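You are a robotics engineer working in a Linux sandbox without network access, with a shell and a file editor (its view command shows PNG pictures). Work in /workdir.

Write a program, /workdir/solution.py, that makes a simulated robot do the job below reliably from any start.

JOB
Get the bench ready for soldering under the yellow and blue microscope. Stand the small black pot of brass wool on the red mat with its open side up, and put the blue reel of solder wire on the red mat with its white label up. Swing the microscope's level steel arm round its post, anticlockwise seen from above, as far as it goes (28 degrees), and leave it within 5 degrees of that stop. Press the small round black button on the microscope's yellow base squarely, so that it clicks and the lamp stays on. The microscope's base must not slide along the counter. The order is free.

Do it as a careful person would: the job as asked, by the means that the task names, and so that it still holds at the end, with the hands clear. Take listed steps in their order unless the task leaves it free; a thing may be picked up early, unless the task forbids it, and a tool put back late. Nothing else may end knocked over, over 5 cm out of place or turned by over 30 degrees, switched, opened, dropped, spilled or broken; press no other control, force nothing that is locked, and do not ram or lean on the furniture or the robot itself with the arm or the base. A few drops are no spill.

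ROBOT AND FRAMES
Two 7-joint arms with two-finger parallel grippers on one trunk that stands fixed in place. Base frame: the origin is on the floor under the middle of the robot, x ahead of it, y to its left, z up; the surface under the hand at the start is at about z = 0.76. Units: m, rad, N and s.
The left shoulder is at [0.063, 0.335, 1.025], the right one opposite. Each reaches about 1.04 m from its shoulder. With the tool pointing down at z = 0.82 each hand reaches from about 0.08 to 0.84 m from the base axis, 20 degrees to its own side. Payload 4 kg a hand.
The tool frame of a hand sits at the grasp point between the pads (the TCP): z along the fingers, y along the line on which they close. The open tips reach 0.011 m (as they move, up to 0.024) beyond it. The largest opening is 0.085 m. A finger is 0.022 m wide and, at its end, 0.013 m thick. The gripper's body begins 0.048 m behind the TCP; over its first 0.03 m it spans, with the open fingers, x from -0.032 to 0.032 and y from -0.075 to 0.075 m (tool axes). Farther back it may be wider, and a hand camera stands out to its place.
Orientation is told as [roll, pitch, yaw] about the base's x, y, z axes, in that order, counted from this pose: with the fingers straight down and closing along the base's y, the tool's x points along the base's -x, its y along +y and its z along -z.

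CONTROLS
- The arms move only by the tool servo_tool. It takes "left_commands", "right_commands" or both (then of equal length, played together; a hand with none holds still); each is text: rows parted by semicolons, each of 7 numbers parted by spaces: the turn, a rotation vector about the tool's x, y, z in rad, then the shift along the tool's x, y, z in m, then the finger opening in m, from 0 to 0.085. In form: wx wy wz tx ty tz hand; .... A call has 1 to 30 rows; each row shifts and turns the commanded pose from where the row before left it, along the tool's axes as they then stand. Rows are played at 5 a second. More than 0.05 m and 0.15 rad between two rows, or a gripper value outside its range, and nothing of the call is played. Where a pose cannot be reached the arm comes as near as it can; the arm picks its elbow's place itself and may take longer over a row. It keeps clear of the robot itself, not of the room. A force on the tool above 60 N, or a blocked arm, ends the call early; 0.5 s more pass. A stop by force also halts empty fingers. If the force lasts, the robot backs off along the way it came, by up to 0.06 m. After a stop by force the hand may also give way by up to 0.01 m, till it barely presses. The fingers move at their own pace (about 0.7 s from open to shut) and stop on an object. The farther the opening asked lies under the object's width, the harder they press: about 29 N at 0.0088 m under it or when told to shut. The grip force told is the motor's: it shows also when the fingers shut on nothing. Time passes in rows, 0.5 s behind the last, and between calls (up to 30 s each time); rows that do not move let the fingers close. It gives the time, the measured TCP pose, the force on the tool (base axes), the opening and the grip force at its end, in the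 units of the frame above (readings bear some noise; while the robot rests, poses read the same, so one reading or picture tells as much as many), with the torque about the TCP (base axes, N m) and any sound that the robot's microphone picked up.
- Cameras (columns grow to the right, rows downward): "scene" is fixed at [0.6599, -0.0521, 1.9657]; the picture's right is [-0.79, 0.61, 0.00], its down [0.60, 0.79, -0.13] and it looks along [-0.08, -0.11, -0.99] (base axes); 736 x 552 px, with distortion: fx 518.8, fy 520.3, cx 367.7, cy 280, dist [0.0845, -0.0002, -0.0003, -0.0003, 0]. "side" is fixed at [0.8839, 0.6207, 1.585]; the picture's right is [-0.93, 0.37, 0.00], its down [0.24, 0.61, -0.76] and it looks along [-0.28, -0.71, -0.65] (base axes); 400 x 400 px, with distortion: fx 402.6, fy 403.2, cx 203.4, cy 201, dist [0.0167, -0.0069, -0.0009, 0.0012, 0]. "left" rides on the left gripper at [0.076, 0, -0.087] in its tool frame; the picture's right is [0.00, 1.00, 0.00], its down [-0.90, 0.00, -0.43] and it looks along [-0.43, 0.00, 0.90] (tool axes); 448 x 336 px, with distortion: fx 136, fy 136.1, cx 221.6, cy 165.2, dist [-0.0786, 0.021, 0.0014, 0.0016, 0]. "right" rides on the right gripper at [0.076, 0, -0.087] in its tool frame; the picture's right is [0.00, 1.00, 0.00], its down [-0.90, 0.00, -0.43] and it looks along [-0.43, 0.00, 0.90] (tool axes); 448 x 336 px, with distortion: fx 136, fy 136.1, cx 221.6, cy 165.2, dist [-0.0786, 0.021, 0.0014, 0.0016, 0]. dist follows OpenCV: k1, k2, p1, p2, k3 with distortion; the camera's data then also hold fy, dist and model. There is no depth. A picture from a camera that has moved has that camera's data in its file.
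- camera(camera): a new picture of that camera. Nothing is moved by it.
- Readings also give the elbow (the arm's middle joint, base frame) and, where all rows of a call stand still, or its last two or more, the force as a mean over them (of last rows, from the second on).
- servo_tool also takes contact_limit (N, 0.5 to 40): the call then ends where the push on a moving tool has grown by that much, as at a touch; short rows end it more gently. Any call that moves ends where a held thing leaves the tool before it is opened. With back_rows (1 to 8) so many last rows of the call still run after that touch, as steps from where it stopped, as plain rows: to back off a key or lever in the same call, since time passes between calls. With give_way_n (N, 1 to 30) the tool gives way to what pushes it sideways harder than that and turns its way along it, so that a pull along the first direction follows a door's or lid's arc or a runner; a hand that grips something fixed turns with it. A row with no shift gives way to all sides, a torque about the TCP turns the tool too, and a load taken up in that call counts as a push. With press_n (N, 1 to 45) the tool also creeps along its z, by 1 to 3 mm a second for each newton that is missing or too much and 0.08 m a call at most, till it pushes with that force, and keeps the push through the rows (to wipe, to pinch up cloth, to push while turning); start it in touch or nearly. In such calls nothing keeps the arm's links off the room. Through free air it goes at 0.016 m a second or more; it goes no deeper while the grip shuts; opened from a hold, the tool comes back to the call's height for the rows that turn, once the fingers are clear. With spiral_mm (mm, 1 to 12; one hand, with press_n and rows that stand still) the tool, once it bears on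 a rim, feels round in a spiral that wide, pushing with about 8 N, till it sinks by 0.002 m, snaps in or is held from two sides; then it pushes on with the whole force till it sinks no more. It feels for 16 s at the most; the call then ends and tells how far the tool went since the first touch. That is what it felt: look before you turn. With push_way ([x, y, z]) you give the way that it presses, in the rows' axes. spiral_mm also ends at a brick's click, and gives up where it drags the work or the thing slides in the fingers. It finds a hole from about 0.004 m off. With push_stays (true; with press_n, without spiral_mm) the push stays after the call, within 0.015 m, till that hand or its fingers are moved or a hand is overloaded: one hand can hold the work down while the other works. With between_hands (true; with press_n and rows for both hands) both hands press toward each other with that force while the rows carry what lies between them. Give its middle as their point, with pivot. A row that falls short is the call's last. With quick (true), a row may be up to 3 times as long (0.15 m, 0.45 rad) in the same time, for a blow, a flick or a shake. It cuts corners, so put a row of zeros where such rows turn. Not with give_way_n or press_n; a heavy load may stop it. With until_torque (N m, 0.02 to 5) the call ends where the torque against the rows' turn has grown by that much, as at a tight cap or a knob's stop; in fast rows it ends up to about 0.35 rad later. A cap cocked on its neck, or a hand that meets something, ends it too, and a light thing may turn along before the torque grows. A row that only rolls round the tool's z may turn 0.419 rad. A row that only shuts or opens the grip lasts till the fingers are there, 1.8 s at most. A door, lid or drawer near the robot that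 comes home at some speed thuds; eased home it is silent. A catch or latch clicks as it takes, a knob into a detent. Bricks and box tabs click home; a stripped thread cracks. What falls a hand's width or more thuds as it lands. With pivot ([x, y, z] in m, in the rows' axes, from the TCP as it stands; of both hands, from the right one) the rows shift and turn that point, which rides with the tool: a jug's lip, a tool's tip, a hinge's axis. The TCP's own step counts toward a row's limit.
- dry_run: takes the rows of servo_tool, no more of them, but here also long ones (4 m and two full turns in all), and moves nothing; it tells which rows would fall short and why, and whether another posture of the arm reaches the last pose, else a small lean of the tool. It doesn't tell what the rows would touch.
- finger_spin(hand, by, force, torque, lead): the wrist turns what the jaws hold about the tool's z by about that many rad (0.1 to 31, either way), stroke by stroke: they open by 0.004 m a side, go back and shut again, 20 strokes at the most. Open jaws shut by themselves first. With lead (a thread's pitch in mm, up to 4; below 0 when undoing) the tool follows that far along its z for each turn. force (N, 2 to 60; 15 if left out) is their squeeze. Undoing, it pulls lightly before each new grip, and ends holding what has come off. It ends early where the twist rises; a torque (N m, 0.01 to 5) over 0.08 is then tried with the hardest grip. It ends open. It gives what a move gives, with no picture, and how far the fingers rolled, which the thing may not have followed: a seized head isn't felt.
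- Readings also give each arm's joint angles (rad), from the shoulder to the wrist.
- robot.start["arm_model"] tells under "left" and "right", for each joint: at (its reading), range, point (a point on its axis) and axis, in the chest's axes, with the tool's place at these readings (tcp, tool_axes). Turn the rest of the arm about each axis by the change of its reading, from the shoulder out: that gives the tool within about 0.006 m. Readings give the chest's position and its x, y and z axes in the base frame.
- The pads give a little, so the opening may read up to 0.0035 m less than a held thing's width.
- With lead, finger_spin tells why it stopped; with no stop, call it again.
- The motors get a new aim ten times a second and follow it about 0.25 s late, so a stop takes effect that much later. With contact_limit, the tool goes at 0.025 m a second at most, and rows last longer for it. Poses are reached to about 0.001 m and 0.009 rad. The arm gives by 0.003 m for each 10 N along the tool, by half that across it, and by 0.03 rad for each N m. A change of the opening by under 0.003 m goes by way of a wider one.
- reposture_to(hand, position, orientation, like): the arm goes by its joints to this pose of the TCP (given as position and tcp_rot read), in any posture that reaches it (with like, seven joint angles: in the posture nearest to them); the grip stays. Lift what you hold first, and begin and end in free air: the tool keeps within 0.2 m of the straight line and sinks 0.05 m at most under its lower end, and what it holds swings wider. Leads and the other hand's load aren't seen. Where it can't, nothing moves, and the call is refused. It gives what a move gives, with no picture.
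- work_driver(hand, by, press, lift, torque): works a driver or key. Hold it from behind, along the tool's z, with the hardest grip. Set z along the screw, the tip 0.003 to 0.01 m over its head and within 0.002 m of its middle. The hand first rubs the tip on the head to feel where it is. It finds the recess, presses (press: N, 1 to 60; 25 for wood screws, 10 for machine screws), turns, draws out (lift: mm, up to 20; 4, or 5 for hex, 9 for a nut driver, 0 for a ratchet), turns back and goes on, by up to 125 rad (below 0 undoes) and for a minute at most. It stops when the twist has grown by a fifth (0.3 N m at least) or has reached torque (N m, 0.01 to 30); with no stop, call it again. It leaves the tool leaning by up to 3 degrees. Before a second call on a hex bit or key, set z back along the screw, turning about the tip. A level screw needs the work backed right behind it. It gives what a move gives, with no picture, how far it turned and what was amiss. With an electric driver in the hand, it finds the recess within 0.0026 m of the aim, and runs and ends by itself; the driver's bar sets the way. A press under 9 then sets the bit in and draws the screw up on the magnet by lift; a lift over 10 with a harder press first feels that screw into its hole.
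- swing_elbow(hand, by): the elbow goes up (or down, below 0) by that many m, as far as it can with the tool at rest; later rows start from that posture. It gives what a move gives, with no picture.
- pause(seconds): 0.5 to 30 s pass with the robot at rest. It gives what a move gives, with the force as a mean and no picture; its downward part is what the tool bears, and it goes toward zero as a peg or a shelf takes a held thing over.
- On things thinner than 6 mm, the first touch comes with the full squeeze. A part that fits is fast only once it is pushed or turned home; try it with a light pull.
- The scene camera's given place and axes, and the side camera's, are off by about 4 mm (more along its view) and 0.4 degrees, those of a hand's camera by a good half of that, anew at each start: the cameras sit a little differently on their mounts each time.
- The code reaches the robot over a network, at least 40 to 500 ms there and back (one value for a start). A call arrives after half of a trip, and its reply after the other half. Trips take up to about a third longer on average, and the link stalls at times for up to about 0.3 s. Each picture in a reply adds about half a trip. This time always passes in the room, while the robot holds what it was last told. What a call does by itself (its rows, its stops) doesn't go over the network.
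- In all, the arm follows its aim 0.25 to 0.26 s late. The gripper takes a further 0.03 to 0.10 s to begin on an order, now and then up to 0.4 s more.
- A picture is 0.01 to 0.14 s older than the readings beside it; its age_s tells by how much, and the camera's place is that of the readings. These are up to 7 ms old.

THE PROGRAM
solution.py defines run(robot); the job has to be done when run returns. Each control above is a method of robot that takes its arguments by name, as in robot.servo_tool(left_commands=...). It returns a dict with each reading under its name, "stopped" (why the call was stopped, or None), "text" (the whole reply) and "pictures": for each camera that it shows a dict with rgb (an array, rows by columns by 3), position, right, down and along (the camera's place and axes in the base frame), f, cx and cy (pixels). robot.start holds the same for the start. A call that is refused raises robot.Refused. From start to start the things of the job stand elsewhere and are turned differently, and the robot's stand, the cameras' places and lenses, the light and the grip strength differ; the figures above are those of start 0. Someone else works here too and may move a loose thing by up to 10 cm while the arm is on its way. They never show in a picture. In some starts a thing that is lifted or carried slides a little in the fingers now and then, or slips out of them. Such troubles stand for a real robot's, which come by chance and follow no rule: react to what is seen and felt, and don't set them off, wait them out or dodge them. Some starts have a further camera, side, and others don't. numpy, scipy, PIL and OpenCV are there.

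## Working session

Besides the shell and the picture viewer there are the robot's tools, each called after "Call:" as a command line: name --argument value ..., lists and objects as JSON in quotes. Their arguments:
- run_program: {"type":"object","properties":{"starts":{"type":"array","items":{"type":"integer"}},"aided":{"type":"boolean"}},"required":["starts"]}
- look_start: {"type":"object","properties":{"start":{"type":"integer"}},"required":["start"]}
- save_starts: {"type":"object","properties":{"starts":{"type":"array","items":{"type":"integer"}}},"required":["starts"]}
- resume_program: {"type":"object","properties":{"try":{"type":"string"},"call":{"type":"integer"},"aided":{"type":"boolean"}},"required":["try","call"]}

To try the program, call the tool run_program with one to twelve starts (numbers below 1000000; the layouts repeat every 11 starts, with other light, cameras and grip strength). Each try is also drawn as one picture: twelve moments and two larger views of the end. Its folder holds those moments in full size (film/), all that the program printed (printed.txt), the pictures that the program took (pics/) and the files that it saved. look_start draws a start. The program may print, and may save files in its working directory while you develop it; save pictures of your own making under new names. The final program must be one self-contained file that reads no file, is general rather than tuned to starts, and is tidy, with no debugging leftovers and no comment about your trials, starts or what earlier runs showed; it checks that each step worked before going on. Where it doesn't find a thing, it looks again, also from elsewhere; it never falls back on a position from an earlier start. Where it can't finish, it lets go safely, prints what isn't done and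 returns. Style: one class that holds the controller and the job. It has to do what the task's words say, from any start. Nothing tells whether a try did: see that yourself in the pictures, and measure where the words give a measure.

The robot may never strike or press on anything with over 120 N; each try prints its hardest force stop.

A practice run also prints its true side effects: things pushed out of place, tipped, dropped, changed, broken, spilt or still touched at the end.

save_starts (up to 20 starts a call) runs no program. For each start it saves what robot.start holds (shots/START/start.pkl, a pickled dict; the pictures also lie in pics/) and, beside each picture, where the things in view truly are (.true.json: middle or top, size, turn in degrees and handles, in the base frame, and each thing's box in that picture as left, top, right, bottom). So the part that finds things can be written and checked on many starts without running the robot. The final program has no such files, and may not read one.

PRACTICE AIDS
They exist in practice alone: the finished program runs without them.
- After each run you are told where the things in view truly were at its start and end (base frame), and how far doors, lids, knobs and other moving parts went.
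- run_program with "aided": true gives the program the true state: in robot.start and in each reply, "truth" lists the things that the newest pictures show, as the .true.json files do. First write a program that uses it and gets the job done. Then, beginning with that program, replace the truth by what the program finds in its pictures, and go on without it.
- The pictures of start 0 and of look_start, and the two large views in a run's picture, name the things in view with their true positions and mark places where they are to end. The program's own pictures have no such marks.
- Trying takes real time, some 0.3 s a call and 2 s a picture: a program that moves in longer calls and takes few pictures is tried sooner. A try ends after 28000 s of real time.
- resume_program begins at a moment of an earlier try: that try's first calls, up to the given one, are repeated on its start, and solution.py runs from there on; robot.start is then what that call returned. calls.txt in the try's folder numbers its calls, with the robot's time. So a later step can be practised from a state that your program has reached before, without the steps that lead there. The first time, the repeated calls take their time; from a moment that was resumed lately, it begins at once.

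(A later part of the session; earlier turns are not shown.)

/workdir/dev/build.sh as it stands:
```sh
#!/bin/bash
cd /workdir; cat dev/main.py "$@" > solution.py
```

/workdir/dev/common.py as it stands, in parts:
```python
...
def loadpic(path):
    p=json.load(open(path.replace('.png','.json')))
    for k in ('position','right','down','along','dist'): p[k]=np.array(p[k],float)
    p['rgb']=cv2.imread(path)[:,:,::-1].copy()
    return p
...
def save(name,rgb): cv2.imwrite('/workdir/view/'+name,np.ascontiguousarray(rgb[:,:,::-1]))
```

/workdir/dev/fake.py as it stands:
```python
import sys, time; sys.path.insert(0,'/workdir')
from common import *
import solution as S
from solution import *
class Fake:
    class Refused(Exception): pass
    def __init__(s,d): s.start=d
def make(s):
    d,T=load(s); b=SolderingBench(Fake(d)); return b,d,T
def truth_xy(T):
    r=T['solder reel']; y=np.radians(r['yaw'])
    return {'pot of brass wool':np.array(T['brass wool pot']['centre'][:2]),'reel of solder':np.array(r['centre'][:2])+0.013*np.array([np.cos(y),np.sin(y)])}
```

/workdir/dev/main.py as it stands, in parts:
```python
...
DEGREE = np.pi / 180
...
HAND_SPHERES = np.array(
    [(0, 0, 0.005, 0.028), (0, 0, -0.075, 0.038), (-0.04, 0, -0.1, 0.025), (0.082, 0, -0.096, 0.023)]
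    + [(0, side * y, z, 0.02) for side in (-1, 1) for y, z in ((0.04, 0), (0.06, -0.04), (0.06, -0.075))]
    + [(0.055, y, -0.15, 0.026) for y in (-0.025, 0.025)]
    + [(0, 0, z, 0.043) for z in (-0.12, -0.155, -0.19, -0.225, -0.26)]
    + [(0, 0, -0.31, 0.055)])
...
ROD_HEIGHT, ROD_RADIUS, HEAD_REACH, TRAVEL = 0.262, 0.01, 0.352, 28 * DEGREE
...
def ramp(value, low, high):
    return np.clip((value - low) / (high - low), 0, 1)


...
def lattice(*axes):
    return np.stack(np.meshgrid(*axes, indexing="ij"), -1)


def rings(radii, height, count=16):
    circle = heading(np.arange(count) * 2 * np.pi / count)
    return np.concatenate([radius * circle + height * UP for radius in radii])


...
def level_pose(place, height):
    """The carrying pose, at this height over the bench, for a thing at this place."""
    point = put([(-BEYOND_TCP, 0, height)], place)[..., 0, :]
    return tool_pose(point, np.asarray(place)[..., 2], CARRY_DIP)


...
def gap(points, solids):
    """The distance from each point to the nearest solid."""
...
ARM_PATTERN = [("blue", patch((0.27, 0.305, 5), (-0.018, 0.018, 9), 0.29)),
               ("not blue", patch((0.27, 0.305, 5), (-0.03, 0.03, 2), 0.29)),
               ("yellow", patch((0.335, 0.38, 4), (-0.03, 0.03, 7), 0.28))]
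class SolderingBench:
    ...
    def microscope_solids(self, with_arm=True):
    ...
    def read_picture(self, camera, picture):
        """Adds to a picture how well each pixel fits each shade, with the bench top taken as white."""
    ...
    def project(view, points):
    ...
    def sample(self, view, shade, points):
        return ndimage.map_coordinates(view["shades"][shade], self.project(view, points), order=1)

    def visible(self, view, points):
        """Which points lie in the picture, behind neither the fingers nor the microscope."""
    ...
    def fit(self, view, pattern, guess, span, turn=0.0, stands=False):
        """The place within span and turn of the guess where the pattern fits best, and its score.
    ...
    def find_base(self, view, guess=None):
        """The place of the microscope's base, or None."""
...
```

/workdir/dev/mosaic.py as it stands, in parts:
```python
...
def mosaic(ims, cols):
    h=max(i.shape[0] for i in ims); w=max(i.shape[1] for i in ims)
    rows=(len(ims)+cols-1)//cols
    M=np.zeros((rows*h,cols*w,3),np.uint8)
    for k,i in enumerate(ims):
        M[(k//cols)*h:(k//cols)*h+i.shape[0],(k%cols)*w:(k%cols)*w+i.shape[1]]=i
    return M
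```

View /workdir/view/a.png

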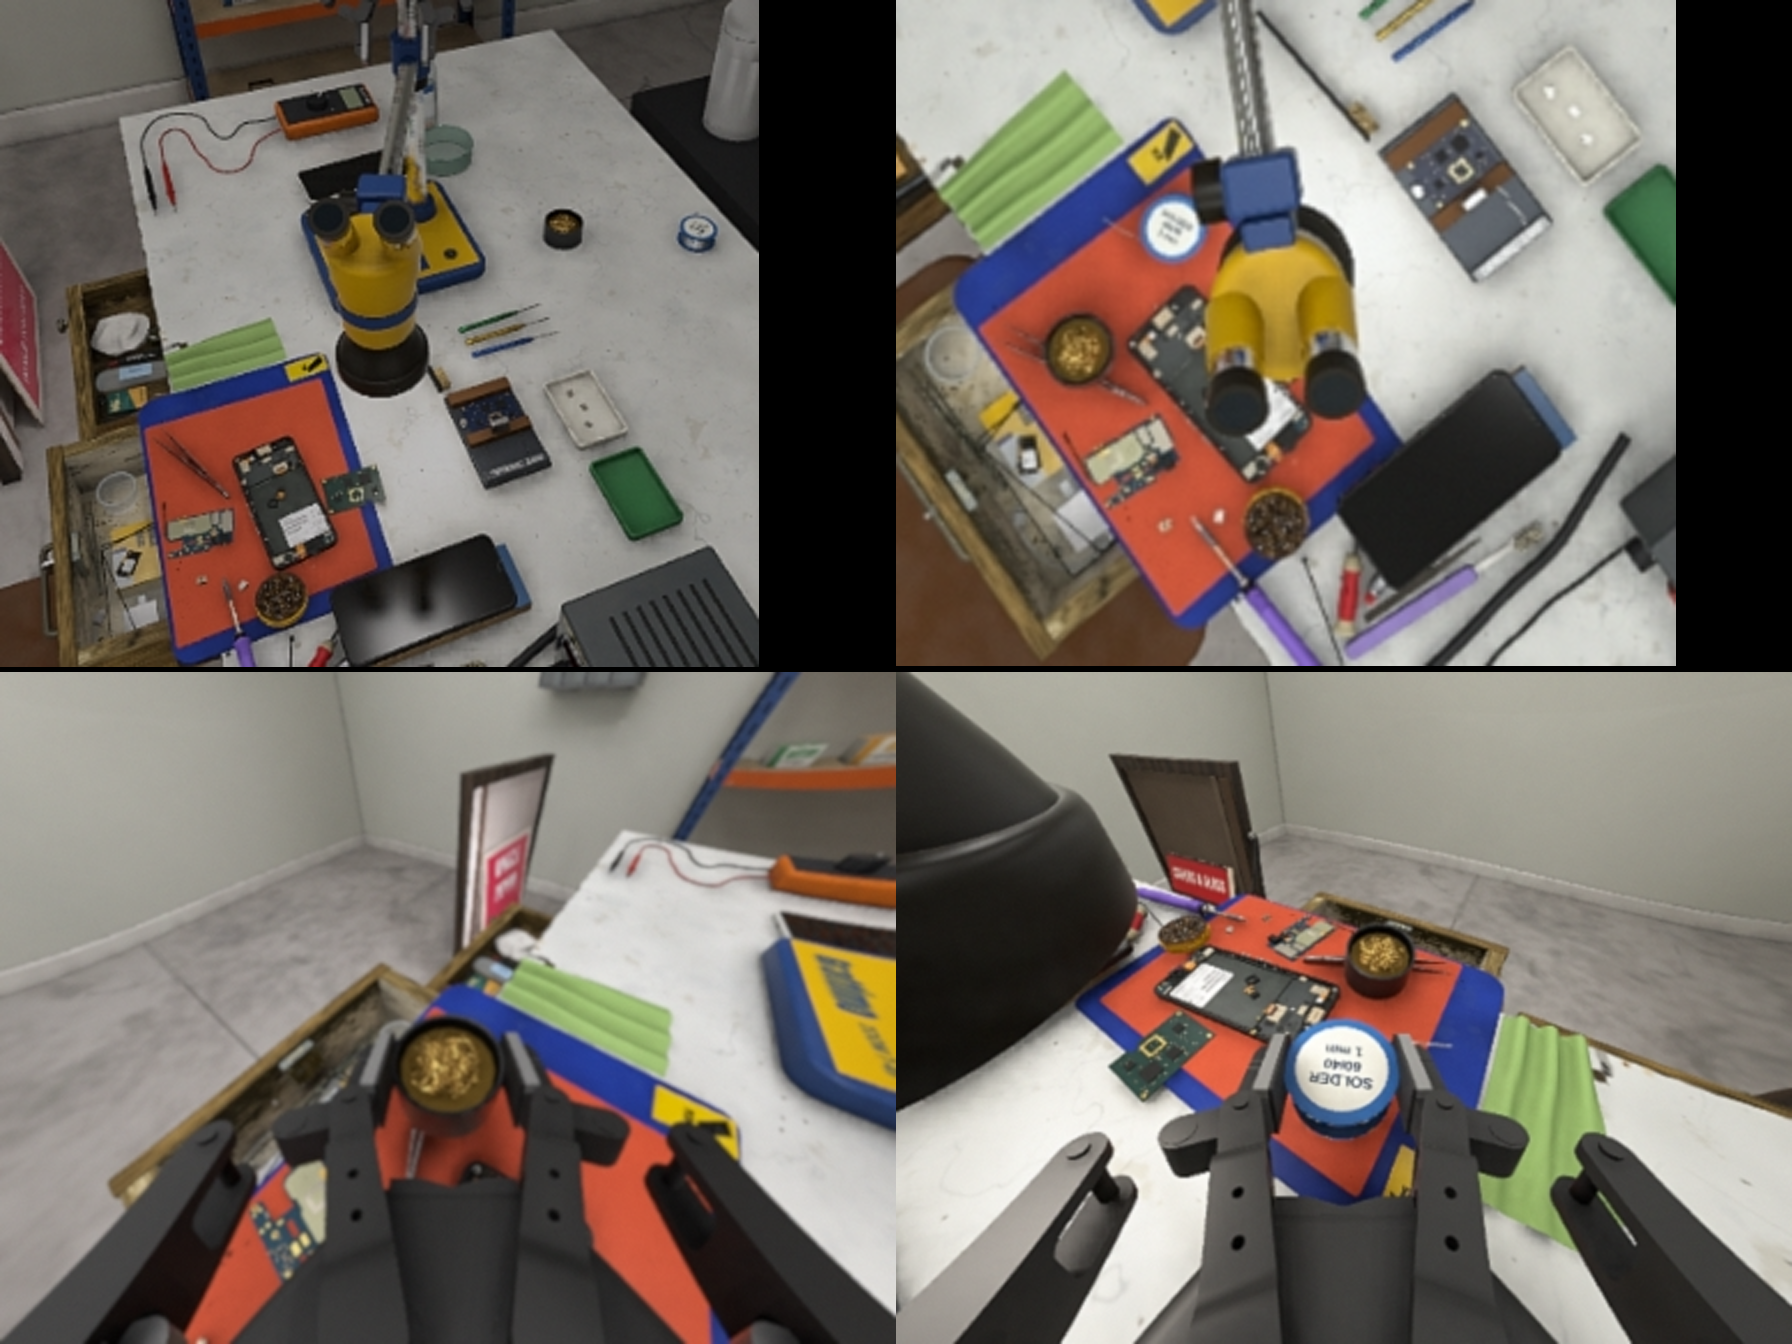

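```bash
cd /workdir/dev; ./build.sh; cat > t3.py <<'E'
from fake import *
b,d,T=make(0)
b.base=np.array([0.6,-0.27,0]); b.arm_angle=np.radians(61.9)
names=['post','foot','collar','rod','block','ring','eye']
sol=b.microscope_solids()
for spot in ((0.22,0.24),(0.275,0.241),(0.285,0.245)):
  for dip,h in ((24,0.063),(24,0.048),(24,0.033),(20,0.063),(20,0.048),(20,0.033)):
    S.CARRY_DIP=dip*DEGREE; row=[]
    for az in range(20,45,4):
        best=(9,'')
        for back in np.arange(0,0.14,0.01):
            P=level_pose((0.6+spot[0]-back*np.cos(az*DEGREE),-0.27+spot[1]-back*np.sin(az*DEGREE),az*DEGREE),h)
            sp=HAND_SPHERES[:,:3]@P[:3,:3].T+P[:3,3]
            for n,so in zip(names,sol):
                g=gap(sp,[so])-HAND_SPHERES[:,3]
                best=min(best,(g.min(),f'{n}/{g.argmin()}'))
        row.append(f'{az}:{best[0]*1000:3.0f} {best[1]:9s}')
    print(spot,dip,h,*row)
for i,s in enumerate(HAND_SPHERES): print(i,s,end='; ')
E
python t3.py
```

```text
(0.22, 0.24) 24 0.063 20:  0 ring/6    24:  4 ring/6    28:  8 ring/6    32:  8 collar/17 36:-14 collar/17 40:-34 collar/17 44:-48 post/17  
(0.22, 0.24) 24 0.048 20: 15 ring/6    24: 17 ring/6    28: 19 ring/6    32: 12 collar/17 36: -7 collar/17 40:-25 post/17   44:-48 post/17  
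(0.22, 0.24) 24 0.033 20: 23 ring/3    24: 26 ring/3    28: 30 ring/3    32: 19 post/17   36: -3 post/17   40:-25 post/17   44:-48 post/17  
(0.22, 0.24) 20 0.063 20:  6 ring/6    24:  9 ring/6    28: 12 ring/6    32: 14 collar/17 36: -5 collar/17 40:-25 post/17   44:-48 post/17  
(0.22, 0.24) 20 0.048 20: 20 ring/6    24: 22 ring/6    28: 24 ring/6    32: 19 post/17   36: -3 post/17   40:-25 post/17   44:-48 post/17  
(0.22, 0.24) 20 0.033 20: 26 ring/3    24: 30 ring/3    28: 34 ring/3    32: 19 post/17   36: -3 post/17   40:-25 post/17   44:-48 post/17  
(0.275, 0.241) 24 0.063 20: -2 ring/6    24: -1 ring/6    28:  0 ring/6    32:-20 collar/17 36:-41 collar/17 40:-55 post/17   44:-50 post/17  
(0.275, 0.241) 24 0.048 20: 13 ring/6    24: 14 ring/6    28:  9 collar/17 32:-13 collar/17 36:-34 post/17   40:-55 post/17   44:-50 post/17  
(0.275, 0.241) 24 0.033 20: 17 ring/10   24: 25 ring/10   28: 16 post/17   32: -9 post/17   36:-34 post/17   40:-55 post/17   44:-50 post/17  
(0.275, 0.241) 20 0.063 20:  3 ring/6    24:  3 ring/6    28:  5 ring/6    32: -9 post/17   36:-34 post/17   40:-55 post/17   44:-50 post/17  
(0.275, 0.241) 20 0.048 20: 18 ring/6    24: 18 ring/6    28: 16 post/17   32: -9 post/17   36:-34 post/17   40:-55 post/17   44:-50 post/17  
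(0.275, 0.241) 20 0.033 20: 21 ring/10   24: 29 ring/10   28: 16 post/17   32: -9 post/17   36:-34 post/17   40:-55 post/17   44:-50 post/17  
(0.285, 0.245) 24 0.063 20: -2 ring/6    24: -1 ring/6    28:  0 ring/6    32:-21 collar/17 36:-43 collar/17 40:-55 post/17   44:-46 post/17  
(0.285, 0.245) 24 0.048 20: 12 ring/10   24: 14 ring/6    28:  8 collar/17 32:-14 collar/17 36:-37 post/17   40:-55 post/17   44:-46 post/17  
(0.285, 0.245) 24 0.033 20: 12 ring/10   24: 20 ring/10   28: 15 post/17   32:-11 post/17   36:-37 post/17   40:-55 post/17   44:-46 post/17  
(0.285, 0.245) 20 0.063 20:  3 ring/6    24:  3 ring/6    28:  5 ring/6    32:-11 post/17   36:-37 post/17   40:-55 post/17   44:-46 post/17  
(0.285, 0.245) 20 0.048 20: 15 ring/10   24: 18 ring/6    28: 15 post/17   32:-11 post/17   36:-37 post/17   40:-55 post/17   44:-46 post/17  
(0.285, 0.245) 20 0.033 20: 15 ring/10   24: 24 ring/10   28: 15 post/17   32:-11 post/17   36:-37 post/17   40:-55 post/17   44:-46 post/17  
0 [0.    0.    0.005 0.028]; 1 [ 0.     0.    -0.075  0.038]; 2 [-0.04   0.    -0.1    0.025]; 3 [ 0.082  0.    -0.096  0.023]; 4 [ 0.   -0.04  0.    0.02]; 5 [ 0.   -0.06 -0.04  0.02]; 6 [ 0.    -0.06  -0.075  0.02 ]; 7 [0.   0.04 0.   0.02]; 8 [ 0.    0.06 -0.04  0.02]; 9 [ 0.     0.06  -0.075  0.02 ]; 10 [ 0.055 -0.025 -0.15   0.026]; 11 [ 0.055  0.025 -0.15   0.026]; 12 [ 0.     0.    -0.12   0.043]; 13 [ 0.     0.    -0.155  0.043]; 14 [ 0.     0.    -0.19   0.043]; 15 [ 0.     0.    -0.225  0.043]; 16 [ 0.     0.    -0.26   0.043]; 17 [ 0.     0.    -0.31   0.055]; 
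```

```bash
cd /workdir/dev; cat > t4.py <<'E'
from fake import *
b,d,T=make(0)
b.base=np.array([0.6034,-0.2719,0.0018]); b.arm_angle=np.radians(62.2); b.scene_shift=np.array([-0.004,0.003,0])
P=lambda n: loadpic(f'../runs/007_start0/pics/{n}.png')
ims=[]
for n in ('023_right','073_right','116_scene'):
    p=P(n); v=b.read_picture(n.split('_')[1],p)
    pts=lattice(np.arange(1.02,0.74,-0.0008),np.arange(0.22,-0.12,-0.0008),[0.765])[:,:,0]
    rc=b.project(v,pts); im=cv2.remap(p['rgb'],rc[1].astype(np.float32),rc[0].astype(np.float32),cv2.INTER_LINEAR)
    f=im.astype(float); red=(f[...,0]-f[...,1:].max(2))/(f.max(2)+19)
    vis=b.visible(v,pts)
    ims+=[im,np.repeat((ramp(red,0.3,0.55)*255)[...,None],3,2).astype(np.uint8),(np.dstack([b.sample(v,'red',pts),vis*0.5,vis*0])*255).astype(np.uint8)]
save('a.png',mosaic(ims,3))
E
python t4.py
cat > t5.py <<'E'
from fake import *
vol=lambda xs,ys,zs: lattice(np.linspace(*xs),np.linspace(*ys),np.linspace(*zs)).reshape(-1,3)
pats={'old':ARM_PATTERN,
'vol':[("blue",vol((0.27,0.3,4),(-0.02,0.02,9),(0.25,0.293,3))),("yellow",np.concatenate([rings((0.02,0.032,0.038),z) for z in (0.24,0.28)])+(HEAD_REACH,0,0))],
'vol2':[("blue",vol((0.267,0.29,4),(-0.02,0.02,9),(0.28,0.293,2))),("yellow",np.concatenate([rings((0.02,0.032,0.038),z) for z in (0.28,)])+(HEAD_REACH,0,0))],
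'head':[("yellow",np.concatenate([rings((0.02,0.032,0.038),z) for z in (0.22,0.25,0.28)])+(HEAD_REACH,0,0))]}
E={k:[] for k in pats}
for s in range(20):
    b,d,T=make(s); post=np.array(T['microscope arm']['pivot'])
    v=b.read_picture('scene',d['pictures']['scene'])
    base=b.find_base(v,np.append(post[:2],0)); 
    r=[]
    for k,p in pats.items():
        a,sc=b.fit(v,p,base,0,np.pi); E[k].append(np.degrees(a[2])); r.append(f'{np.degrees(a[2]):.1f} ({sc:.2f})')
    print(s,np.round(v['position']-post,2),np.round(np.degrees(base[2]),1),*r)
for k in E: print(k,np.mean(E[k]),np.std(E[k]))
E
python t5.py
```

```text
0 [0.06 0.22 1.21] 0.5 37.9 (0.72) 38.1 (0.76) 38.7 (0.82) 37.9 (0.82)
1 [0.27 0.15 1.18] 0.2 36.7 (0.68) 37.3 (0.76) 37.2 (0.79) 37.6 (0.83)
2 [0.03 0.06 1.21] -0.3 38.5 (0.79) 38.0 (0.78) 38.1 (0.89) 38.1 (0.83)
3 [0.26 0.15 1.2 ] 0.3 37.0 (0.66) 37.8 (0.75) 37.6 (0.75) 37.9 (0.81)
4 [0.05 0.25 1.21] 0.0 37.9 (0.72) 37.8 (0.74) 38.4 (0.80) 37.5 (0.80)
5 [ 0.03 -0.13  1.57] 0.6 38.1 (0.83) 38.5 (0.73) 38.2 (0.82) 38.6 (0.81)
6 [-0.09  0.42  1.25] 0.3 40.3 (0.46) 37.9 (0.74) 38.3 (0.79) 36.5 (0.79)
7 [-0.24  0.25  1.27] 0.4 39.5 (0.74) 38.5 (0.67) 39.0 (0.79) 37.6 (0.76)
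8 [0.09 0.06 1.25] -0.2 37.9 (0.82) 37.9 (0.79) 38.0 (0.85) 38.1 (0.84)
9 [0.08 0.04 1.21] -0.6 37.9 (0.79) 37.9 (0.77) 37.9 (0.87) 38.1 (0.84)
10 [0.07 0.05 1.24] 0.1 38.0 (0.84) 38.1 (0.74) 38.0 (0.80) 38.2 (0.81)
11 [0.14 0.01 1.18] 0.3 37.7 (0.80) 38.1 (0.78) 37.7 (0.82) 38.3 (0.85)
12 [0.26 0.1  1.18] 0.8 38.0 (0.65) 38.2 (0.75) 37.9 (0.81) 38.4 (0.83)
13 [-0.04  0.07  1.21] -0.4 38.8 (0.79) 37.7 (0.76) 37.9 (0.87) 37.8 (0.81)
14 [0.06 0.56 1.19] -0.3 39.1 (0.47) 37.7 (0.67) 38.3 (0.75) 36.8 (0.69)
15 [ 0.03 -0.07  1.18] 0.1 38.1 (0.83) 38.4 (0.74) 38.2 (0.88) 38.3 (0.81)
16 [0.15 0.36 1.21] 0.3 38.8 (0.73) 37.3 (0.66) 37.9 (0.72) 37.0 (0.76)
17 [0.25 0.3  1.21] 0.3 38.3 (0.68) 37.8 (0.69) 37.8 (0.73) 37.7 (0.75)
18 [0.05 0.48 1.23] 0.1 38.7 (0.50) 37.6 (0.67) 38.5 (0.74) 36.6 (0.73)
19 [0.14 0.02 1.24] 0.2 37.1 (0.86) 37.6 (0.69) 37.2 (0.67) 37.9 (0.80)
old 38.216833070552596 0.8260524617368566
vol 37.90753039764446 0.3271575317645923
vol2 38.041218009178216 0.43197054046087036
head 37.73571446568141 0.5884864870127949
```

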